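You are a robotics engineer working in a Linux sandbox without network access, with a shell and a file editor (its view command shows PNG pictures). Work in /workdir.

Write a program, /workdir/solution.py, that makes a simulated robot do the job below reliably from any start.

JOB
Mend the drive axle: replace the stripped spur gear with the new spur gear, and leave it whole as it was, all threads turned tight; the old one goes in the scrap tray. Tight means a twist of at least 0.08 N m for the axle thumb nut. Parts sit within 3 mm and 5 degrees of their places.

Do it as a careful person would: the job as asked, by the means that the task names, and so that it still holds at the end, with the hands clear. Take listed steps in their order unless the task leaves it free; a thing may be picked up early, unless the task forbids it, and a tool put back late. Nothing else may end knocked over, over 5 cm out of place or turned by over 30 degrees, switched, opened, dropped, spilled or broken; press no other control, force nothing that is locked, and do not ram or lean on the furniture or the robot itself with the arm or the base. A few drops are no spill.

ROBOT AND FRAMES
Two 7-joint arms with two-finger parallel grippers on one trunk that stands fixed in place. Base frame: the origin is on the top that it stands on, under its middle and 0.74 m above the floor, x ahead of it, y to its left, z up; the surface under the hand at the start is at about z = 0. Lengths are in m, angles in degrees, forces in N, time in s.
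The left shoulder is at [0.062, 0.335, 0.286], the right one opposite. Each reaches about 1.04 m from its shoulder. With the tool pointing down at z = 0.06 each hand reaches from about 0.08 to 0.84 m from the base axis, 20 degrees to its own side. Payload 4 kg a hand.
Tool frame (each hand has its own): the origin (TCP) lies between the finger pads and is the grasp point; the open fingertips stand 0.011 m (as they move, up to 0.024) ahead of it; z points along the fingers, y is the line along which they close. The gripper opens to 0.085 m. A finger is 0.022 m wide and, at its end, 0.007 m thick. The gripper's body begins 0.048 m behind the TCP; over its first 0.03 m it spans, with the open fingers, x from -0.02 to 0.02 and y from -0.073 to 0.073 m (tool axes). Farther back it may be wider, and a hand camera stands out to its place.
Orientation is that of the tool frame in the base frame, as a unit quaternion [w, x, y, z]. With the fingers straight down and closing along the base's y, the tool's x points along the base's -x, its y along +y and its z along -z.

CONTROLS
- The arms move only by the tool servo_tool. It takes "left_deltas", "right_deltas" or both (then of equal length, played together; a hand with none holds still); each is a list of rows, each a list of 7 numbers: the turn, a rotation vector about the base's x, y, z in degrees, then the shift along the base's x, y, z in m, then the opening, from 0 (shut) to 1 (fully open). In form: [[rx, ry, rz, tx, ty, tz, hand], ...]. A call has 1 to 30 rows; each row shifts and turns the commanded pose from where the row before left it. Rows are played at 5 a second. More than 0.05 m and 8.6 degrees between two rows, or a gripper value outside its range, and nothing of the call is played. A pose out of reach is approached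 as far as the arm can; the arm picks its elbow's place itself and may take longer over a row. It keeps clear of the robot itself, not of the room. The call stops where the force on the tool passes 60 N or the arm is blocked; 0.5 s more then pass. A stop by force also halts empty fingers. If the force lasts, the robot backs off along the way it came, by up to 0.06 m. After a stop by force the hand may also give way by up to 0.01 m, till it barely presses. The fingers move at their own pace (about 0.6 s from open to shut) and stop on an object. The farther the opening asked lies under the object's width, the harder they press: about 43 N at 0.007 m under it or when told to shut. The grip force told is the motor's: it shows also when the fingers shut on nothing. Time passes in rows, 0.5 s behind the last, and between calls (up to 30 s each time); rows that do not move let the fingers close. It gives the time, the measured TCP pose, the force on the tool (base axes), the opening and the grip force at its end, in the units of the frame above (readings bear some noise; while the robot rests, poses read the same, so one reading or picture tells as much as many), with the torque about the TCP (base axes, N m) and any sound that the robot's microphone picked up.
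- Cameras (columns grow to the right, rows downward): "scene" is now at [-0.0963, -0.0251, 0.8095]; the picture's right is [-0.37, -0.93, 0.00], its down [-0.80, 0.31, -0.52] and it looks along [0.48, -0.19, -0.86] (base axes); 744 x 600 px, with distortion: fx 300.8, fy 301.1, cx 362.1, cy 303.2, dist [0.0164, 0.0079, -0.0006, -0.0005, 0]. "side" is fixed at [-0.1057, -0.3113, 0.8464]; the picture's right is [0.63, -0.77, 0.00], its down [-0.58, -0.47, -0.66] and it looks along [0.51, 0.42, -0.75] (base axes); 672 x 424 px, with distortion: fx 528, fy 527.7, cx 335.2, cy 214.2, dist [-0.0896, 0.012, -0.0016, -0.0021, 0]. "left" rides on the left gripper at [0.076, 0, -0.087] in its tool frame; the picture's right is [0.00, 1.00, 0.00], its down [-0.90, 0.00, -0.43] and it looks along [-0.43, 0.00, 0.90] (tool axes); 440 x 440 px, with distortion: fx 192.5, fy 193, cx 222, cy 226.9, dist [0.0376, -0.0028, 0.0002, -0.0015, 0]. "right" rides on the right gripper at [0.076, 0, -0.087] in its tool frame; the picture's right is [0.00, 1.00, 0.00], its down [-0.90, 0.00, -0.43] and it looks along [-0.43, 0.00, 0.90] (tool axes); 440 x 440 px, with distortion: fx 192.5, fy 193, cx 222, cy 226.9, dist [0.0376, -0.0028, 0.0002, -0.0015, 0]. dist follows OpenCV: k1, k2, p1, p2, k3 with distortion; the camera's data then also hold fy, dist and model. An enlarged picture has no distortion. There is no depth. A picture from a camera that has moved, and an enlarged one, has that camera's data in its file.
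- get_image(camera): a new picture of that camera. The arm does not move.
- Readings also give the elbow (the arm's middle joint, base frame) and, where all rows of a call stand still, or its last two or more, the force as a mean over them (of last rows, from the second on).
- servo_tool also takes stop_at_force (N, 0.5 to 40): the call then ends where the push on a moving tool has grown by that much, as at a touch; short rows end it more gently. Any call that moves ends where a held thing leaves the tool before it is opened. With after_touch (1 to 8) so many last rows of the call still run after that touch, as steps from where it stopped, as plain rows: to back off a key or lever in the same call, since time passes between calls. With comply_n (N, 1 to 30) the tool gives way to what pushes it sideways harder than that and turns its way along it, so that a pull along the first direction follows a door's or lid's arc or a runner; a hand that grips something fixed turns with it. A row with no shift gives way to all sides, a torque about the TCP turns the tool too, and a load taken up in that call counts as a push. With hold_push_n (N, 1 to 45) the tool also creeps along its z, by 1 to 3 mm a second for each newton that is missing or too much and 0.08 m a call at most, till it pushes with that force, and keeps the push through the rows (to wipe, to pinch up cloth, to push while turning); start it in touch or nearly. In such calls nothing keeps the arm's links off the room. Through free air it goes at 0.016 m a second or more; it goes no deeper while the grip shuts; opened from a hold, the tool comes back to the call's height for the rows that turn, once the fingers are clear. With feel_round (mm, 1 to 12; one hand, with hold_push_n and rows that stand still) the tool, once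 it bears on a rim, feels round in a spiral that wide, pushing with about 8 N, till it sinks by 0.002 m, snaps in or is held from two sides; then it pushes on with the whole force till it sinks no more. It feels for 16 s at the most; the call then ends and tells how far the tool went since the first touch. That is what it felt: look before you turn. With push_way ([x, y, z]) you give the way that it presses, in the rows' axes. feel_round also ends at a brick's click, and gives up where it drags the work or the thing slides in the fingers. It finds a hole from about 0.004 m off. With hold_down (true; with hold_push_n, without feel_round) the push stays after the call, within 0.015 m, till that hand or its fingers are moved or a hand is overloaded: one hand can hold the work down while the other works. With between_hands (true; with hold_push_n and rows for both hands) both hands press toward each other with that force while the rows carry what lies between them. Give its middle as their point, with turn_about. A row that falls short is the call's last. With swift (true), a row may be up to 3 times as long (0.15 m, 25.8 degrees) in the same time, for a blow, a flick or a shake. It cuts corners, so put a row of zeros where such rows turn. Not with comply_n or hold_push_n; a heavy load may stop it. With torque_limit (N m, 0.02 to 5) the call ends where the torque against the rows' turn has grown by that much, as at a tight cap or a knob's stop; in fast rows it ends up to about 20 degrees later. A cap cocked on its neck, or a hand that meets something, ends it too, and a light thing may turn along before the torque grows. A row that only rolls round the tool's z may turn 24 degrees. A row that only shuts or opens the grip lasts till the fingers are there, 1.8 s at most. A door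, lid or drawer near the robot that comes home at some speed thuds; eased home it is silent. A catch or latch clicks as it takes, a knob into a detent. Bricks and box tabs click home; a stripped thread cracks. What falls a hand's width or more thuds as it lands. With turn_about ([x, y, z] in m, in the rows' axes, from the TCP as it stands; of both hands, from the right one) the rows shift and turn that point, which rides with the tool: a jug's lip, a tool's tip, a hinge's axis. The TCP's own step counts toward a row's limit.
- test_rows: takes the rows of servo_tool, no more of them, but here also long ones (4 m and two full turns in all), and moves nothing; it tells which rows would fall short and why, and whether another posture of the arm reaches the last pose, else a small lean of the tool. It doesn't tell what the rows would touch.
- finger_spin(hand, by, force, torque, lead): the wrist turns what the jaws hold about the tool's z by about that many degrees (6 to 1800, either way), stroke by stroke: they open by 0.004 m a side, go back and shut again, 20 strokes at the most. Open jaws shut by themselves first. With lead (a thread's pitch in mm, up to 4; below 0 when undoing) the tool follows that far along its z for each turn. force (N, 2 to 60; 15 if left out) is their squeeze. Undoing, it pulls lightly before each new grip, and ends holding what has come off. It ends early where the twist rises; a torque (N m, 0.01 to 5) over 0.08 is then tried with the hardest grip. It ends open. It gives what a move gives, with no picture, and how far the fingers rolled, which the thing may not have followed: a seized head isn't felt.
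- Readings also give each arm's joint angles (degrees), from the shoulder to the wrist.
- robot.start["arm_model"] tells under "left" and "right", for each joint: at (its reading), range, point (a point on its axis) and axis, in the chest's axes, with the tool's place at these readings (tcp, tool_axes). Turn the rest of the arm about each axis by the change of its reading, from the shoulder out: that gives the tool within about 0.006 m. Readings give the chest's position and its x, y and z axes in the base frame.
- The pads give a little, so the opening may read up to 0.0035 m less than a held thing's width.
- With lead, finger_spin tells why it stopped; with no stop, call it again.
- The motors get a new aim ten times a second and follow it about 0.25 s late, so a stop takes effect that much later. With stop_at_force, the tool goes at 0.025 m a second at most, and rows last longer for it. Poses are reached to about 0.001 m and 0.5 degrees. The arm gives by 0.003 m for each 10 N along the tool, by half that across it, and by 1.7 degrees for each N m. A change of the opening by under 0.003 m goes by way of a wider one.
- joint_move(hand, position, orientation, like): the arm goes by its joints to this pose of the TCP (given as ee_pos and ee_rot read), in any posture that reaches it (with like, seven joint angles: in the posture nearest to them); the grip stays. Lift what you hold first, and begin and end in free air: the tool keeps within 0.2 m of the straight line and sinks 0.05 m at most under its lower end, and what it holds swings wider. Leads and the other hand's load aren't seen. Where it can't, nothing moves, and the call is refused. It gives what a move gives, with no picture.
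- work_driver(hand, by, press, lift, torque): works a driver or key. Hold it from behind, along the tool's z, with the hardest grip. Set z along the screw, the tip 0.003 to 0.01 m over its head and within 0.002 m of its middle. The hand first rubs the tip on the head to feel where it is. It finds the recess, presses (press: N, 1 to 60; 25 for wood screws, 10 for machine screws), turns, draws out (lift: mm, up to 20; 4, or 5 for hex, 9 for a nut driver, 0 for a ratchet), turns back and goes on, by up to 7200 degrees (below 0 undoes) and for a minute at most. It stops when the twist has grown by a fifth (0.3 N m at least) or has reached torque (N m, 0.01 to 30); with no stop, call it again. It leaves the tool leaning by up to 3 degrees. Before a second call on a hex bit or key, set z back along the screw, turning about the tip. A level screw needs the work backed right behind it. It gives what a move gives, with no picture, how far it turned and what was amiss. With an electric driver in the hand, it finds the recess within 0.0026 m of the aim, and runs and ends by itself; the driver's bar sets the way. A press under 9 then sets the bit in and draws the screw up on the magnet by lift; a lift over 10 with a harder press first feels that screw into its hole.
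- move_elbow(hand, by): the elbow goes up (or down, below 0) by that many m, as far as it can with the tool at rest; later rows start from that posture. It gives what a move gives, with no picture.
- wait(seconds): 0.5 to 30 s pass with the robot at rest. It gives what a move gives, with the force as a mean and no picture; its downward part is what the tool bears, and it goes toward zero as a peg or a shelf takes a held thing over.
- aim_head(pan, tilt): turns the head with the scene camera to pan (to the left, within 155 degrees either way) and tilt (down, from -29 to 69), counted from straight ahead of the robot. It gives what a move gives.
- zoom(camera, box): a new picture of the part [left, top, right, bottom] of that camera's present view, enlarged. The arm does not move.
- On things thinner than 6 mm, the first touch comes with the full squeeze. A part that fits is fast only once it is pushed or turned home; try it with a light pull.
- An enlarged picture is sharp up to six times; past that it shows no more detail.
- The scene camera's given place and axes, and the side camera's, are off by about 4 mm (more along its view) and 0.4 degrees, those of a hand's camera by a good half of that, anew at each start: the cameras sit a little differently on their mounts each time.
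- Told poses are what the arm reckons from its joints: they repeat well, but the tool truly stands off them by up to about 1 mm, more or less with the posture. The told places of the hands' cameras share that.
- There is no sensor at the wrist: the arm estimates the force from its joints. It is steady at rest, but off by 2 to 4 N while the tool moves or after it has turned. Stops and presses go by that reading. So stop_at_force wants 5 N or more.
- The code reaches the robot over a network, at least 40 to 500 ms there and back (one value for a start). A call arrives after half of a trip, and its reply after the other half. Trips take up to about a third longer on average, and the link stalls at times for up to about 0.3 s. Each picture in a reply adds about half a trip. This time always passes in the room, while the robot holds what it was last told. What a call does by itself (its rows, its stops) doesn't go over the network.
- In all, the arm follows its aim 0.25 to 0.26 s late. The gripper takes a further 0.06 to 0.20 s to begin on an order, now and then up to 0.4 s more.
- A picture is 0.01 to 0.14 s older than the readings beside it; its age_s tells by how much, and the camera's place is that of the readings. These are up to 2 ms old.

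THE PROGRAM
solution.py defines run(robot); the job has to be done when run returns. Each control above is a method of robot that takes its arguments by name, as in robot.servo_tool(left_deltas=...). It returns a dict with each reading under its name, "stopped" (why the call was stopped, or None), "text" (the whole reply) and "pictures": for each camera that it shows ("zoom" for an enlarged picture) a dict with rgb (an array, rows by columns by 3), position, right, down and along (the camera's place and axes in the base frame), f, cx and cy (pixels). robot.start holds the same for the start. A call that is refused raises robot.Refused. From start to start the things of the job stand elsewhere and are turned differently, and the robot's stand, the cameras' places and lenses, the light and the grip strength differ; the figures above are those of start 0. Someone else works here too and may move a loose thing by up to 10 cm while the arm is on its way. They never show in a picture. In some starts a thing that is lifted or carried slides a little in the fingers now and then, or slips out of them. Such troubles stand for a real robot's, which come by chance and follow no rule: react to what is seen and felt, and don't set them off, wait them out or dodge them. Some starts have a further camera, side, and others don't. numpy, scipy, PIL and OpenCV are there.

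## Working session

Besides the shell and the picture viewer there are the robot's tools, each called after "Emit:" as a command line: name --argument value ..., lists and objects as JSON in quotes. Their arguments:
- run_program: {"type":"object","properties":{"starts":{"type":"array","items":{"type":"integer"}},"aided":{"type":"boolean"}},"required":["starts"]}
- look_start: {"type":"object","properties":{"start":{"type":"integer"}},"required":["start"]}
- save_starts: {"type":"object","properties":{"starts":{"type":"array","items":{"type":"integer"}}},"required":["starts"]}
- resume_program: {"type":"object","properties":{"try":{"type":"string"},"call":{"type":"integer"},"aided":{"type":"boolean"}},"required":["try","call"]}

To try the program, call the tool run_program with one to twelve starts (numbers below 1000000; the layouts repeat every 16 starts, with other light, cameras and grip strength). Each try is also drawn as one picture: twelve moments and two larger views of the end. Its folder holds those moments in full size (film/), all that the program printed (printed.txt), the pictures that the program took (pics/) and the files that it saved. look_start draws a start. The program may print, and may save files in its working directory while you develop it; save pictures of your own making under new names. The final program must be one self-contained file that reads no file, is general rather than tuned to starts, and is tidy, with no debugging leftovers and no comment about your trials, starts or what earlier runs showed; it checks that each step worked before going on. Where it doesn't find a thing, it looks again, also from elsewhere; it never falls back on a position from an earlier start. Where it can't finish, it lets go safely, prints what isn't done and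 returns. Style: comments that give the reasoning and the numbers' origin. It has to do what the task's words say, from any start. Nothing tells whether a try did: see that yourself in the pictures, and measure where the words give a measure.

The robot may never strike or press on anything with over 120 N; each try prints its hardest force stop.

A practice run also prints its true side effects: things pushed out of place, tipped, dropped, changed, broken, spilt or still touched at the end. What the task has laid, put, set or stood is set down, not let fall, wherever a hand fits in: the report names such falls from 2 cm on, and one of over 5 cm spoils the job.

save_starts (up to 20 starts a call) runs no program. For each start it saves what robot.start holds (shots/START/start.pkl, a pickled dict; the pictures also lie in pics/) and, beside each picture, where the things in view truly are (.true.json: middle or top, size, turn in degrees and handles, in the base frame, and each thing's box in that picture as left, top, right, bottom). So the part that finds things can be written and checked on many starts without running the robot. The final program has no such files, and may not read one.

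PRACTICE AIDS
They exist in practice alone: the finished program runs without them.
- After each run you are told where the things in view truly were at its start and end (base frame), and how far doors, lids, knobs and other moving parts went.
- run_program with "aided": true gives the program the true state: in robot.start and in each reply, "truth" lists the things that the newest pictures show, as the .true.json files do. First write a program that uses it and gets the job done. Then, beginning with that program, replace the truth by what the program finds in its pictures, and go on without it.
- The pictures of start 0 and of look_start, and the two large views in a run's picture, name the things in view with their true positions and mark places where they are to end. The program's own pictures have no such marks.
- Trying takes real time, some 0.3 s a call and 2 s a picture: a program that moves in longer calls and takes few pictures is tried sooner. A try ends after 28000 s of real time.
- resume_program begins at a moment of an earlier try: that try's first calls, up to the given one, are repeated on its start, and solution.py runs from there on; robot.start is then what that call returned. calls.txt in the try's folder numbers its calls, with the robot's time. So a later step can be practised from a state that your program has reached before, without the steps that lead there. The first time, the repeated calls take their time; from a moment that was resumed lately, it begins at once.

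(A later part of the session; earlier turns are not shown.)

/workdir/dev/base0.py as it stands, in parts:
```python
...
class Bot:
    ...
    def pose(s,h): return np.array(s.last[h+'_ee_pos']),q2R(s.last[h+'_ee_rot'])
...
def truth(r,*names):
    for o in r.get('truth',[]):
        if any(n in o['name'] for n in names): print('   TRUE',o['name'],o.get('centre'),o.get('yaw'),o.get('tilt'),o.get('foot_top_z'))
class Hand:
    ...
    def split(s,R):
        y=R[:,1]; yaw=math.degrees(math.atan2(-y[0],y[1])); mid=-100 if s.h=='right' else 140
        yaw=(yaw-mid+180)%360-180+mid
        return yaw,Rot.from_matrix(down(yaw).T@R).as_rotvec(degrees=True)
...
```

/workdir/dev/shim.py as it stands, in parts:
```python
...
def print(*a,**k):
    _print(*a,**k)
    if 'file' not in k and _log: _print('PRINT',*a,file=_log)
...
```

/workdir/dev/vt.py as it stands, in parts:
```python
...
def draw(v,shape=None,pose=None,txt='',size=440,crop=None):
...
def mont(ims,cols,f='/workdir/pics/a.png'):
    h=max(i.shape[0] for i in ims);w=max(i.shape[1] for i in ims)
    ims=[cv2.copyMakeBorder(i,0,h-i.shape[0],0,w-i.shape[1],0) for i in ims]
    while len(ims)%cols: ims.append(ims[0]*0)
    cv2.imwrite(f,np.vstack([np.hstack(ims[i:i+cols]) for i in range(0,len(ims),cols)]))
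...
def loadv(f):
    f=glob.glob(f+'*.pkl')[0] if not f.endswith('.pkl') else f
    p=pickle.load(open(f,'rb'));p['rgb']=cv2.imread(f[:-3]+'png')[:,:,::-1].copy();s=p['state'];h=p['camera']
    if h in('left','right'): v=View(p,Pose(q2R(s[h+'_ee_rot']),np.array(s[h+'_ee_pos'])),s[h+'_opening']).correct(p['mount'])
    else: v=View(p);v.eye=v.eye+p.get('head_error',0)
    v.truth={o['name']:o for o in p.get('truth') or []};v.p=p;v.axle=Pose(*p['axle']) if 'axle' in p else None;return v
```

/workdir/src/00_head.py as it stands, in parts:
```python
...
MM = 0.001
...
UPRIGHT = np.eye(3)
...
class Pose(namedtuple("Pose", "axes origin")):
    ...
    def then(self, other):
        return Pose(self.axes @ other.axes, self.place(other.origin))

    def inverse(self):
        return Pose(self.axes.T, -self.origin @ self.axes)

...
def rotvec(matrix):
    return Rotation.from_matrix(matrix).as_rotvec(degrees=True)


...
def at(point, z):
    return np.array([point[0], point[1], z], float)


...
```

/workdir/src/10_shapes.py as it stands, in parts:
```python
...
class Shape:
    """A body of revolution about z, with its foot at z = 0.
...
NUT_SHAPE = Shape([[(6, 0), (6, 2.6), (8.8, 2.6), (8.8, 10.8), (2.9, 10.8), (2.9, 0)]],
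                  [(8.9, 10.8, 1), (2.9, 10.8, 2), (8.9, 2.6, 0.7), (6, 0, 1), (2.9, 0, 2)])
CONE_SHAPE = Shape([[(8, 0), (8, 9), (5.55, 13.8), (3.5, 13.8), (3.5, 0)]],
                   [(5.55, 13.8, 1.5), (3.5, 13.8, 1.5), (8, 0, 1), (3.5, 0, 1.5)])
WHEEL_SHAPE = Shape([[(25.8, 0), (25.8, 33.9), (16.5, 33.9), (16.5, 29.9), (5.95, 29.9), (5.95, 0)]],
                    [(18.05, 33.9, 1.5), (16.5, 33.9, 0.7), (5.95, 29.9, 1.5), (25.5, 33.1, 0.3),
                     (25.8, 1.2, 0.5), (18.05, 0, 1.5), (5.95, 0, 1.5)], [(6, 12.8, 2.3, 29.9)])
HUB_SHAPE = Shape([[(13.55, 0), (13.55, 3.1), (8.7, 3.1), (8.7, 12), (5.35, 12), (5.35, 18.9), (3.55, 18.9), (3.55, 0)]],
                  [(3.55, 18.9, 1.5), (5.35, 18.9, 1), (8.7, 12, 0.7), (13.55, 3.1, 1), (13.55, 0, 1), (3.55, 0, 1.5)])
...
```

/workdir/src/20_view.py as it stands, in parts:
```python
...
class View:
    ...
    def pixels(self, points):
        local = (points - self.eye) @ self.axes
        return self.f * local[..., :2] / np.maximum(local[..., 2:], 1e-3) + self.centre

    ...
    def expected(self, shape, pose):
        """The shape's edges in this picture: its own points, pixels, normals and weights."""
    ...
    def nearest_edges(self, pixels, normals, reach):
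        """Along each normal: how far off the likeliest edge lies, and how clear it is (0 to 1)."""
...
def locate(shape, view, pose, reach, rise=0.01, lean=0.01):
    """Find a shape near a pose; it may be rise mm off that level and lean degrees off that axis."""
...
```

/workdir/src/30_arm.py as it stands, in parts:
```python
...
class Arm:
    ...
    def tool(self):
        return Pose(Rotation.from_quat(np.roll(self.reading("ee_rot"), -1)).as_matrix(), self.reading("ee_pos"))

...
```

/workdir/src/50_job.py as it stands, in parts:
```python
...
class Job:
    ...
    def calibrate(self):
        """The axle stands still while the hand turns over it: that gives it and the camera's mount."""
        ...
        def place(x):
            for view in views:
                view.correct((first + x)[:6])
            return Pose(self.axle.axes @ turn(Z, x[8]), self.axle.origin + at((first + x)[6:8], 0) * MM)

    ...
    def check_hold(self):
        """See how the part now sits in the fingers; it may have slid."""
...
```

```bash
cd /workdir; cat > dev/lg.sh <<'E'
#!/bin/bash
# lg.sh run pattern before after count
grep -v " rest t\| settle t\| zoom \|^tray" runs/$1/log.txt | sed 's/ j \[[^]]*\]//; s/; the commanded pose.*//; s/stopped in row/row/; s/(left hand): //; s/the force on the tool changed by as much as was asked/TOUCH/; s/  */ /g' | grep -m${5:-1} -B${3:-10} -A${4:-5} "$2" | cut -c1-${W:-170}
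E
chmod +x dev/lg.sh; dev/lg.sh 012_start2 PRINT 16 9 1; echo; dev/lg.sh 012_start14 PRINT 9 6 2;  echo; dev/lg.sh 012_start4 PRINT 7 5 2
```

```text
 #331 move t 716.5 [ 157.6 -142.5 25.4] F [-1.5, 1.1, 2.0] o 0.0312 g 0.1 | 
 #333 move t 719.3 [ 157.4 -142.1 45.3] F [-1.4, -1.1, -3.1] o 0.0173 g 45.5 | 
 #334 move t 721.2 [ 157.6 -142.2 177.7] F [-1.2, 0.5, -1.2] o 0.0173 g 45.2 | 
 #335 move t 722.6 [ 276.3 -120.6 177.1] F [-0.2, 0.0, -1.9] o 0.0173 g 45.8 | 
 TRUE axle thumb nut [0.276, -0.12, 0.158] -125.0 1
hold thumb nut 0.56 [-0.43 -0.88 23.43] was [-0.09 -0.43 25.3 ] axis [-0.21 1.95] [-0.18 0.14]
 #337 move t 724.3 [ 277.2 -121.4 157.6] F [-0.5, -0.9, 1.0] o 0.0173 g 45.4 | 
 TRUE axle thumb nut [0.278, -0.121, 0.138] -125.0 0
hold thumb nut 0.6 [-0.71 0.15 24.29] was [-1.55 -0.57 24.88] axis [-1.26 -1.46] [-0.18 0.14]
 #340 move t 726.8 [ 277.6 -122.2 156.6] F [-0.9, 0.4, 0.8] o 0.0173 g 45.2 | 
 #344 move t 732.8 [ 277.4 -120.9 146.5] F [0.1, 0.7, 1.2] o 0.0173 g 46.0 | row 7 TOUCH
 TRUE axle thumb nut [0.277, -0.12, 0.127] -125.0 0
hold thumb nut 0.64 [-0.73 -0.18 24.37] was [-0.77 -0.16 24.02] axis [-1.11 -0.12] [-0.18 0.14]
slide_on thumb nut True 0.9 [-0.42 0.43]
 #346 spin t 794.5 [ 277.2 -120.5 144.6] F [-8.5, 0.9, -5.6] o 0.0264 g 0.0 | ['fingers rolled: 900.0', 'strokes: 6']
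 #347 move t 801.1 [ 276.1 -122.6 177.4] F [1.6, 1.8, 1.5] o 0.0067 g 0.1 | row 30 the held thing left the tool
PRINT Trying again: the arm did not get there (row 30 the held thing left the tool
 #350 move t 805.5 [ 276.9 -120. 177.4] F [0.7, 1.5, 0.1] o 0.0208 g 0.0 | 
 TRUE axle thumb nut [0.277, -0.12, 0.125] -85.0 0
on_axle thumb nut 0.79 [0.04 0.15 3.01] 3.22
 #355 move t 812.8 [ 276.3 -119.8 157.8] F [-0.8, 0.3, 0.7] o 0.0312 g 0.0 | 
 #359 move t 818.7 [ 277.8 -120.2 144.5] F [2.1, -0.1, 0.9] o 0.0312 g 0.1 | 
 #361 spin t 878.9 [ 276.8 -119.6 152.9] F [0.6, -0.5, -0.7] o 0.0173 g 48.3 | it has come off its thread and is still held ['fingers rolled: -800.0', 'strokes: 5']
 #363 move t 886.6 [ 277.6 -119.1 155.4] F [-0.4, 2.8, 0.1] o 0.0173 g 47.7 | 
 #364 move t 890.3 [ 277.5 -119.2 157.1] F [-4.2, -3.5, -4.0] o 0.0173 g 47.8 | 
 #365 move t 891.2 [ 277.6 -119.2 180.6] F [-4.4, -3.5, -5.5] o 0.0173 g 48.1 | 

 #128 move t 402.5 [175.3 5. 106.7] F [1.7, -0.3, 1.6] o 0.0315 g 0.1 | 
 #132 move t 408.8 [174.9 4.6 88.1] F [-1.1, 0.1, 0.3] o 0.0315 g 0.2 | 
 #137 move t 417.6 [174.3 4.7 159.6] F [0.2, -0.3, -1.7] o 0.0177 g 43.2 | 
 TRUE drive hub [0.175, 0.005, 0.14] -43.0 0
hold drive hub 0.71 [-0.97 -0.12 31.83] was [-0.05 0.1 29.75] axis [-3.55 0.44] [0.39 0.15]
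choose 0 4 0.0
 #140 move t 420.1 [174.3 4.6 178. ] F [0.2, -1.0, -0.8] o 0.0177 g 43.1 | 
 #141 move t 422.1 [ 150. -221.4 177.7] F [-0.3, -0.2, 1.0] o 0.0177 g 42.7 | 
 #142 move t 422.9 [ 150.2 -220.9 172.2] F [-0.1, 1.0, 0.5] o 0.0177 g 42.5 | ['left hand out of reach, approached as far as the arm can: row 1 (row 1: the arm would meet
PRINT Trying again: the arm did not get there (out of reach).
 #144 move t 424.8 [ 150. -220.4 178.6] F [0.2, 1.0, -0.9] o 0.0177 g 43.3 | 
 TRUE drive hub [0.15, -0.22, 0.159] -53.0 4
hold drive hub 0.68 [-0.88 0.28 31.25] was [-0.97 -0.12 31.83] axis [-2.6 -0.92] [-3.55 0.44]
choose 0 4 0.0
 #147 move t 428.4 [293.9 -3.4 178.2] F [0.7, 0.2, 0.6] o 0.0177 g 42.9 | 
 #148 move t 430.0 [294.3 -4. 72. ] F [0.6, 0.4, -0.5] o 0.0177 g 42.6 | 
--
 #217 move t 537.5 [291.5 -1.9 88.6] F [-0.8, -1.3, -1.8] o 0.0321 g 0.1 | 
pick drive hub 0.78 [294.12 -3.72 0.96] [ 2.78 -1.9 0.96]
 #220 move t 539.8 [294. -3.2 51.4] F [1.1, -1.3, -1.1] o 0.0321 g 0.1 | 
pick drive hub 0.73 [294.95 -5.01 2.55] [ 1.03 -1.63 2.55]
 #223 move t 542.0 [294.8 -4.6 54.2] F [1.0, -1.1, -3.2] o 0.0321 g 0.1 | 
 #227 move t 548.7 [295.1 -5.1 31.3] F [0.3, -0.1, 1.4] o 0.0321 g 0.0 | 
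 #229 move t 551.1 [295.1 -4.6 51.7] F [1.1, 0.4, -0.2] o 0.0177 g 41.4 | 
 #230 move t 553.4 [295.6 -5.2 178. ] F [1.1, -0.6, -0.7] o 0.0108 g 23.2 | 
 #231 move t 554.9 [175.4 4.6 177.3] F [0.6, 0.1, 1.0] o 0.0108 g 23.2 | 
PRINT Trying again: the drive hub slipped out.
 #234 move t 558.1 [175.9 4.3 177.3] F [0.0, -0.8, 0.2] o 0.0249 g 0.0 | 
 TRUE drive hub [0.175, 0.005, 0.07] -29.0 0
on_axle drive hub 0.79 [ 0.37 -1.18 3.43] 0.41
 #239 move t 563.4 [175.2 4.7 177. ] F [0.5, -0.7, 0.1] o 0.0315 g 0.1 | 
 #240 move t 564.8 [174.9 4.8 108.5] F [0.5, 0.7, 0.9] o 0.0315 g 0.1 | 
 #241 move t 567.4 [175.1 4.6 89.3] F [0.2, -0.2, -0.6] o 0.0315 g 0.0 | 

 TRUE thrust cone [0.376, -0.12, 0.136] -90.0 1
hold thrust cone 0.77 [-0.49 -0.46 29.91] was [ 0.05 0.37 29.43] axis [-0.3 0.81] [-0.2 0.11]
choose 0 0 0.0
 #96 move t 364.7 [ 375.8 -120.2 178.4] F [1.2, -1.3, -1.2] o 0.0156 g 41.1 | 
 #97 move t 366.4 [ 349.7 -240.7 177.9] F [0.8, 0.2, 1.4] o 0.0156 g 41.4 | 
 #98 move t 368.2 [ 349.9 -241.1 69.7] F [0.6, -0.7, 0.2] o 0.0156 g 41.0 | 
 #99 move t 373.9 [ 350.5 -241.4 29.7] F [-1.3, 2.3, 6.1] o 0.0156 g 41.5 | 
PRINT Trying again: the thrust cone does not come to stand.
 #101 move t 377.3 [ 349.5 -240.9 178.5] F [0.3, 0.5, -2.5] o 0.0156 g 41.2 | 
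 TRUE thrust cone [0.35, -0.24, 0.156] -98.0 0
hold thrust cone 0.88 [-0.57 -0.07 29.95] was [-0.55 -0.32 29.95] axis [0.24 0.7 ] [-0.2 0.11]
choose 0 0 0.0
 #104 move t 380.8 [ 282.3 -200. 178.7] F [2.3, -2.7, -2.5] o 0.0156 g 41.2 | 
--
 TRUE drive hub [0.376, -0.121, 0.14] -91.0 0
hold drive hub 0.66 [ 0.54 -0.51 29.81] was [ 0.08 0.06 28.89] axis [-1.16 0.25] [-0.26 0. ]
choose 0 0 0.0
 #144 move t 456.2 [ 375.6 -120.8 177.9] F [0.7, 1.0, -2.3] o 0.0176 g 42.6 | 
 #145 move t 457.8 [ 345.3 -237.6 177.3] F [1.6, 0.6, -1.3] o 0.0176 g 42.8 | 
 #146 move t 459.5 [ 345.4 -237.8 69.4] F [2.8, -0.4, -1.6] o 0.0072 g 0.0 | ['heard: thud']
 #147 move t 460.5 [ 345. -237.6 69. ] F [-0.5, 0.0, 0.2] o 0.0072 g 0.1 | row 1 the held thing left the tool
PRINT Trying again: the arm did not get there (row 1 the held thing left the tool
 #150 move t 464.8 [ 344.8 -238. 178.4] F [-2.6, 0.3, -1.3] o 0.0212 g 0.0 | 
 #151 move t 466.4 [ 375.3 -120.1 178.2] F [-2.5, 0.9, -1.4] o 0.0212 g 0.1 | 
on_axle drive hub 0.23 [ 0.83 -0.33 28.4 ] 26.87
 #155 move t 471.4 [ 376.1 -120.2 260.3] F [-2.2, 0.5, 0.4] o 0.0852 g 0.1 | 
 TRUE drive hub [0.355, -0.26, 0.01] -94.0 0
```

```bash
cd /workdir && cat > dev/t3.py <<'E'
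exec(open('dev/vt.py').read())
for f in sorted(glob.glob('runs/012_start2/*check_hold.pkl'))[-14:-8]+sorted(glob.glob('runs/012_start2/*calibrate.pkl'))[:3]:
    v=loadv(f);c=v.tool.inverse().then(v.told)
    print(f[-20:],c.origin/MM,rotvec(c.axes),round(v.f),v.centre,v.p.get('age_s'))
E
python dev/t3.py; grep -h "^slide_on" runs/012_start{2,14,4}/log.txt | cut -c9-70 | tr '\n' ';'; echo; grep -h "^pick" runs/012_start{2,14,4}/log.txt | sed 's/  */ /g' | awk '{print $3,$4,$(NF)}' | tr '\n' ';'; echo; grep "TRUE new\|^search\|^pick new" runs/012_start2/log.txt | head -12 | cut -c1-150;  grep "^hold" runs/012_start14/log.txt | sed 's/  */ /g' | cut -c5-110 | head -24
```

```text
/v367_check_hold.pkl [ 76.14  -0.56 -86.84] [-19.95 -19.88  88.32] 1146 [225.8  27.2] 0.041
/v370_check_hold.pkl [ 76.2   -0.45 -86.84] [-20.04 -20.05  88.29] 1146 [225.8  30.3] 0.039
/v376_check_hold.pkl [ 76.18  -0.17 -86.87] [-19.92 -19.99  88.29] 1161 [228.7  24.7] 0.044
/v379_check_hold.pkl [ 76.61  -0.32 -87.03] [-19.98 -19.95  88.34] 1161 [228.7  24.7] 0.045
/v402_check_hold.pkl [ 76.23  -0.77 -86.86] [-20.   -19.93  88.27] 1146 [225.8  27.2] 0.029
/v406_check_hold.pkl [ 76.31  -0.07 -86.69] [-20.01 -19.97  88.25] 1152 [228.7  29.2] 0.046
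2/v009_calibrate.pkl [ 75.99  -0.35 -86.72] [-19.94 -19.96  88.23] 1023 [227.5 301.1] 0.028
2/v012_calibrate.pkl [ 76.26  -0.45 -86.62] [-19.93 -19.97  88.21] 675 [222.9 462.4] 0.046
2/v015_calibrate.pkl [ 76.39   0.38 -86.85] [-20.02 -19.88  88.32] 758 [223.5 180.5] 0.045
 new gear True 73.2 [-1.    0.55]; new gear False 3.6 [-1.16  0.55]; drive hub True 0.4 [-0.09  0.35]; foam wheel True 6.5 [ 0.24 -0.47]; foam wheel True -0.1 [-0.13  1.45]; thrust cone True 7.9 [-0.39  0.74]; thrust cone True -0.7 [-0.58  1.22]; thumb nut True 0.9 [-0.42  0.43]; thumb nut True 3.9 [-0.02 -0.12]; thumb nut False 0.1 [-0.87  1.4 ]; thumb nut True -0.2 [-1.02  1.32]; thumb nut True 3.8 [-0.21  0.45]; thumb nut False -1.3 [-1.31  2.36]; thumb nut True 1.9 [-0.64  0.93]; new gear False 9.1 [-0.38  0.48]; drive hub False -1.1 [-0.54  0.84]; foam wheel True -0.2 [-0.29 -0.43]; thrust cone False -0.0 [-0.25  0.15]; thumb nut True 0.1 [-1.05  0.55]; new gear False 7.3 [ 0.58 -0.19]; drive hub True 50.5 [-0.01  0.61]; drive hub False 2.0 [ 2.04 -0.6 ]; foam wheel True 7.8 [0.03 0.01]; foam wheel True 0.5 [ 0.3  -0.51]; thrust cone False -0.6 [0.51 0.27]; thumb nut True 1.1 [1.17 0.  ]; thumb nut True 0.6 [ 0.94 -0.04]; thumb nut True 1.3 [ 1.02 -0.29];
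gear 0.88 -0.35];gear 0.85 -0.53];hub 0.82 -0.39];hub 0.75 0.53];wheel 0.97 ];wheel 0.98 0.36];cone 0.95 -0.58];cone 0.87 -0.39];nut 0.78 -1.35];nut 0.75 -0.52];gear 0.88 ];gear 0.87 -0.08];hub 0.78 0.96];hub 0.73 2.55];wheel 0.98 0.47];wheel 0.97 0.09];cone 0.95 -0.41];cone 0.9 ];nut 0.81 ];nut 0.82 0.36];hub 0.81 0.99];hub 0.84 3.23];gear 0.87 ];gear 0.87 0.35];hub 0.88 4.71];hub 0.87 -1.29];wheel 0.98 0.51];wheel 0.97 0.51];cone 0.95 -0.96];cone 0.85 -0.77];nut 0.82 0.42];nut 0.79 0.14];
      TRUE new spur gear [0.282, -0.051, 0.005] -91.0 2
search new gear [(0.88, array([283.05, -51.19,  -0.  ])), (0.37, array([427.78,  41.14,  -0.  ])), (0.23, array([434.46, -26.32,  -0.  ]))]
pick new gear 0.88 [282.79 -50.82  -0.35] [-0.26  0.37 -0.35]
pick new gear 0.85 [282.75 -50.72  -0.53] [ 0.07  0.22 -0.53]
      TRUE new spur gear [0.279, -0.119, 0.157] -20.0 2
      TRUE new spur gear [0.278, -0.121, 0.139] -1.0 2
      TRUE new spur gear [0.278, -0.121, 0.13] 0.0 2
      TRUE new spur gear [0.277, -0.12, 0.059] 0.0 2
      TRUE new spur gear [0.277, -0.12, 0.055] 0.0 0
      TRUE new spur gear [0.277, -0.12, 0.055] 0.0 1
      TRUE new spur gear [0.277, -0.12, 0.055] 0.0 0
 thumb nut 0.56 [-0.66 0.44 20.17] was [ 0.01 -0.67 25.67] axis [-0.68 -0.16] [-0.05 0.1 ]
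 thrust cone 0.76 [-1.31 0.12 30.13] was [-0.22 -0. 28.79] axis [-0.14 0.13] [0.11 0.35]
 foam wheel 0.87 [-0.5 -0.15 29.34] was [ 0.31 0.13 28.94] axis [-0.06 0.62] [-0.2 -0.28]
 drive hub 0.71 [-0.97 -0.12 31.83] was [-0.05 0.1 29.75] axis [-3.55 0.44] [0.39 0.15]
 drive hub 0.68 [-0.88 0.28 31.25] was [-0.97 -0.12 31.83] axis [-2.6 -0.92] [-3.55 0.44]
 stripped gear 0.85 [-1.22 0.21 23.26] was [-0.98 -0.02 23.26] axis [23.79 -0.77] [23.26 0.04]
 new gear 0.85 [-0.72 0.09 21.1 ] was [-0.12 -0.13 23.2 ] axis [0.52 0.16] [-0. 0.]
 new gear 0.84 [-0.77 0.11 21.04] was [-0.47 0.12 20.86] axis [0.65 0.28] [0. 0.]
 new gear 0.74 [-0.8 0.03 20.95] was [-0.43 0.17 20.69] axis [0.56 0.26] [0. 0.]
 drive hub 0.73 [-1.25 0.03 31.99] was [-0.25 0.06 29.19] axis [-3.61 0.01] [-0.03 0.16]
 drive hub 0.7 [-1.31 -0.02 32. ] was [-1.25 0.03 31.99] axis [-3.58 -0.14] [-3.61 0.01]
 drive hub 0.56 [-0.52 0.16 31.09] was [-1.31 -0.03 32. ] axis [-6.38 -0.83] [-3.62 0.01]
 foam wheel 0.87 [ 0.28 -0.07 29.09] was [ 0.17 -0.16 28.9 ] axis [0. 0.53] [0.01 0.41]
 foam wheel 0.87 [ 0.1 -0. 28.93] was [ 0.27 -0.01 29.09] axis [0.12 0.43] [0.01 0.41]
 foam wheel 0.81 [ 0.16 0.14 28.98] was [ 0.2 0. 28.88] axis [0.08 0.4 ] [0.01 0.41]
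 thrust cone 0.77 [-1.06 -0.01 29.27] was [ 0.05 -0.39 28.4 ] axis [-0.2 0.24] [-0.06 -0.09]
 thrust cone 0.75 [-0.84 0. 29.18] was [-1.08 0.06 29.25] axis [-0.66 0.25] [-0.06 -0.09]
 thrust cone 0.64 [-0.32 0.18 28.39] was [-0.78 0.08 28.95] axis [0.04 0. ] [-0.06 -0.09]
 thumb nut 0.54 [-1.98 0.31 25.46] was [-0.17 0.05 25. ] axis [ 0.5 -0.54] [-0.05 -0.1 ]
 thumb nut 0.63 [-1.19 0.47 25.74] was [-1.85 0.25 25.39] axis [-0.76 -1.25] [-0.05 -0.1 ]
 thumb nut 0.66 [-1.11 0.53 25.66] was [-1.26 0.3 25.71] axis [-1.38 -0.51] [-0.03 -0.1 ]
```

```bash
cd /workdir && cat >> dev/vt.py <<'E'
def views_for(run,tag):
    out=[];last=None
    for l in open(f'runs/{run}/log.txt'):
        if ' zoom ' in l: last=int(l.split()[0][1:])
        elif l.startswith(tag): out.append(f'runs/{run}/v{last:03d}_')
    return out
E
cat > dev/t3.py <<'E'
exec(open('dev/vt.py').read())
ims=[]
for run in ('012_start2','012_start14','012_start4'):
    v=loadv(views_for(run,'pick drive hub')[-1]);T=v.truth['drive hub']['centre']
    f=locate(HUB_SHAPE,v,Pose(UPRIGHT,at(T,0)),0.005);ims.append(draw(v,HUB_SHAPE,f.pose,size=500,crop=125))
mont(ims,3)
E
python dev/t3.py
```

```text
(no output)
```

View /workdir/pics/a.png

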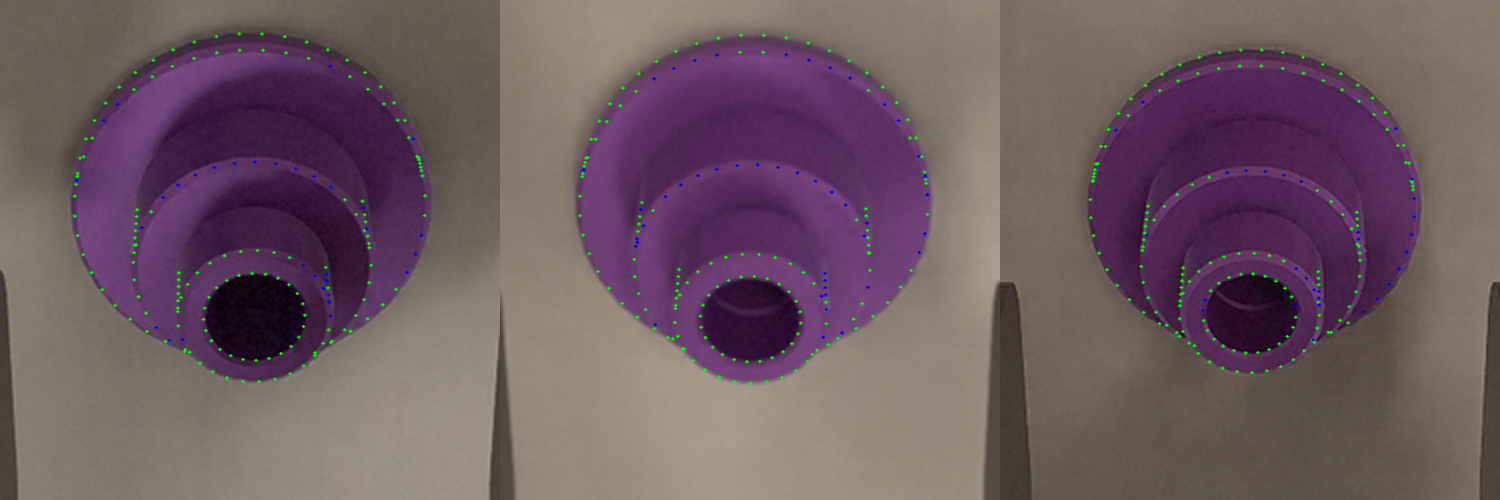

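```bash
cd /workdir && cat > dev/t4.py <<'E'
exec(open('dev/vt.py').read())
HUB2=Shape([[(14,0),(14,2.4),(13.3,3),(9,3),(9,11.4),(8.3,12),(5.5,12),(5.5,18.3),(4.8,19),(3.5,19),(3.5,0)]],
 [(14,0,1),(14,2.4,1),(13.3,3,.5),(9,3,.5),(9,11.4,1),(8.3,12,.5),(5.5,12,.5),(5.5,18.3,1),(4.8,19,.5),(3.5,19,1.5)])
def fit(S,tag,name,anchor):
    vs=[loadv(f) for r in sorted(glob.glob('runs/01[2-9]_*')) for f in views_for(r[5:],'pick '+tag)]
    vs=[v for v in vs if name in v.truth and v.truth[name]['tilt']==0]
    ps=[locate(S,v,Pose(UPRIGHT,at(v.truth[name]['centre'],0)),0.005).pose for v in vs]
    g0=np.array([r[:2] for r in S.rings],float);n=g0.size;x=np.zeros(n+2*len(vs));obs=[]
    for v,p in zip(vs,ps):
        own,px,nm,w=v.expected(S,p);rz=np.stack([np.hypot(own[:,0],own[:,1]),own[:,2]],1)/MM
        d=np.abs(rz[:,None]-g0).sum(2);ok=d.min(1)<1e-6;obs.append((own[ok],d.argmin(1)[ok],nm[ok]))
    def pix(x,k):
        own,i,nm=obs[k];g=x[:n].reshape(-1,2)[i];P=own.copy();P[:,:2]*=(1+g[:,0]/g0[i,0])[:,None];P[:,2]+=g[:,1]*MM
        return vs[k].pixels(ps[k].place(P)+at(x[n+2*k:],0)*MM)
    for re in (3,2,2,1.5):
        D=[]
        for k,v in enumerate(vs):
            px=pix(x,k);o,c=v.nearest_edges(px,obs[k][2],re);D.append((px+obs[k][2]*o[:,None],c))
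        x=least_squares(lambda x:np.concatenate([((pix(x,k)-e)*obs[k][2]).sum(1)*np.sqrt(c) for k,(e,c) in enumerate(D)]+[x[:n]*2,[x[2*anchor+1]*30]*50]),x,loss='soft_l1',f_scale=re/3,max_nfev=15).x
    I=np.concatenate([o[1] for o in obs]);C=np.concatenate([d[1] for d in D])
    print(tag,len(vs),*[f'({r:.2f},{z:.2f},c{C[I==i].mean():.2f})' for i,(r,z) in enumerate(g0+x[:n].reshape(-1,2)) if (I==i).any()])
fit(HUB2,'drive hub','drive hub',9);fit(CONE_SHAPE,'thrust cone','thrust cone',2);fit(NUT_SHAPE,'thumb nut','axle thumb nut',1);fit(WHEEL_SHAPE,'foam wheel','foam wheel',0)
E
python dev/t4.py; dev/lg.sh 012_start4 "left the tool" 0 22 1 | tail -14;  dev/lg.sh 012_start4 "slide_on drive hub True" 4 6 1; dev/lg.sh 012_start14 "===== put on the thumb" 0 70 | grep "spin\|on_axle\|TRUE axle"
```

```text
drive hub 8 (13.83,0.59,c0.96) (13.96,2.83,c0.94) (13.55,3.78,c0.90) (8.97,3.65,c0.64) (9.00,11.90,c0.81) (8.45,12.40,c0.78) (5.54,13.03,c0.73) (5.47,18.76,c0.86) (4.99,19.42,c0.85) (3.51,19.00,c0.99)
thrust cone 6 (5.53,13.58,c0.90) (3.53,13.19,c0.98) (8.04,0.00,c0.96) (3.47,-0.03,c0.69)
thumb nut 6 (8.84,10.88,c0.70) (2.85,10.80,c0.96) (8.88,2.64,c0.74) (3.06,0.05,c0.47)
foam wheel 6 (18.09,33.90,c0.99) (16.54,33.85,c0.89) (5.88,29.54,c0.98) (25.97,1.86,c0.99) (5.90,-0.02,c0.02)
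 #160 move t 478.8 [ 352.7 -261.2 178.1] F [-1.8, 2.7, 1.3] o 0.0316 g 0.0 | 
 #161 move t 480.6 [ 353. -260.8 88.8] F [-3.4, 2.4, 0.5] o 0.0316 g 0.1 | 
pick drive hub 0.81 [ 354.26 -261.13 0.99] [ 1.53 -0.36 0.99]
 #164 move t 483.5 [ 353.8 -261. 51.5] F [-1.7, 0.6, -0.9] o 0.0316 g 0.0 | 
pick drive hub 0.84 [ 355.08 -262.4 3.23] [ 0.91 -1.69 3.23]
 #167 move t 486.2 [ 355.1 -263.3 55.6] F [-2.7, 1.4, -0.9] o 0.0316 g 0.1 | 
 #171 move t 493.5 [ 355.9 -262.8 32.2] F [0.3, 0.3, 0.9] o 0.0316 g 0.1 | 
 #173 move t 496.6 [ 355.8 -263.2 52.2] F [0.1, -0.1, -0.6] o 0.0172 g 41.1 | 
 TRUE drive hub [0.355, -0.26, 0.03] -94.0 0
hold drive hub 0.76 [-2.51 0. 32.16] was [-0.55 0.39 29.07] axis [-0.18 -0.86] [-0.32 0.34]
choose 0 0 0.0
 #176 move t 500.5 [ 355. -262.7 178.3] F [0.9, 0.6, -0.4] o 0.0172 g 41.4 | 
 #177 move t 502.6 [213.2 -88.1 177.6] F [0.2, -1.3, -0.3] o 0.0172 g 41.4 | 
 #178 move t 504.4 [213. -88.3 71.1] F [0.5, -0.3, 0.5] o 0.0172 g 41.4 | 
 #267 move t 647.7 [ 377.8 -122.2 164.6] F [-1.3, 2.3, 0.0] o 0.0172 g 41.8 | 
 #270 move t 654.4 [ 377.9 -122.2 143.6] F [2.9, -0.8, 1.1] o 0.0172 g 41.5 | row 15 TOUCH
 TRUE drive hub [0.376, -0.12, 0.121] -85.0 3
hold drive hub 0.72 [-1.78 -0.02 32.81] was [-1.09 -0.36 32.2 ] axis [-1.63 -0.64] [-3.01 0.95]
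slide_on drive hub True 50.5 [-0.01 0.61]
 #272 feel t 660.1 [ 379. -122.1 92.5] F [1.9, -0.4, 1.8] o 0.0172 g 41.0 | row 2 it sank and bears again, or is held from two sides
 #273 move t 661.3 [ 379. -122.3 92.4] F [-1.2, 1.6, 5.5] o 0.0172 g 41.0 | 
 TRUE new spur gear [0.377, -0.12, 0.055] -134.0 2
 TRUE drive hub [0.377, -0.12, 0.07] -85.0 2
hold drive hub 0.55 [-1.07 -0.03 32.36] was [-1.82 -0.33 33.21] axis [-4.44 -1.48] [-3.01 0.93]
slide_on drive hub False 2.0 [ 2.04 -0.6 ]
 TRUE axle thumb nut [0.175, 0.005, 0.158] -175.0 1
 TRUE axle thumb nut [0.176, 0.004, 0.139] -176.0 0
 TRUE axle thumb nut [0.175, 0.005, 0.127] -175.0 0
 #361 spin t 788.0 [174.3 4. 143.5] F [1.8, -0.1, -0.1] o 0.0264 g 0.0 | ['fingers rolled: 900.0', 'strokes: 6']
 TRUE axle thumb nut [0.175, 0.005, 0.125] -4.0 0
on_axle thumb nut 0.73 [-0.15 0.22 2.37] 2.83
 #374 spin t 869.0 [174.9 4.1 143. ] F [1.2, 0.6, 1.2] o 0.0264 g 0.1 | ['fingers rolled: 900.0', 'strokes: 6']
 TRUE axle thumb nut [0.175, 0.005, 0.123] 169.0 0
on_axle thumb nut 0.77 [-0.15 0.03 0.8 ] 0.94
 #388 spin t 918.8 [174.8 4.7 142.1] F [1.1, -0.1, 2.2] o 0.0264 g 0.0 | the twist at the wrist rose to the torque asked for ['fingers rolled: 329.0', 'strokes: 4']
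 TRUE axle thumb nut [0.175, 0.005, 0.122] -175.0 0
on_axle thumb nut 0.77 [ 0.05 0. -0.1 ] -0.12
 #401 spin t 946.7 [175. 4.3 142.1] F [2.0, -1.0, 0.3] o 0.0273 g 0.1 | the twist at the wrist rose to the torque asked for ['fingers rolled: 2.0', 'strokes: 2']
on_axle thumb nut 0.77 [ 0.1 -0.18 0.23] -0.13
```

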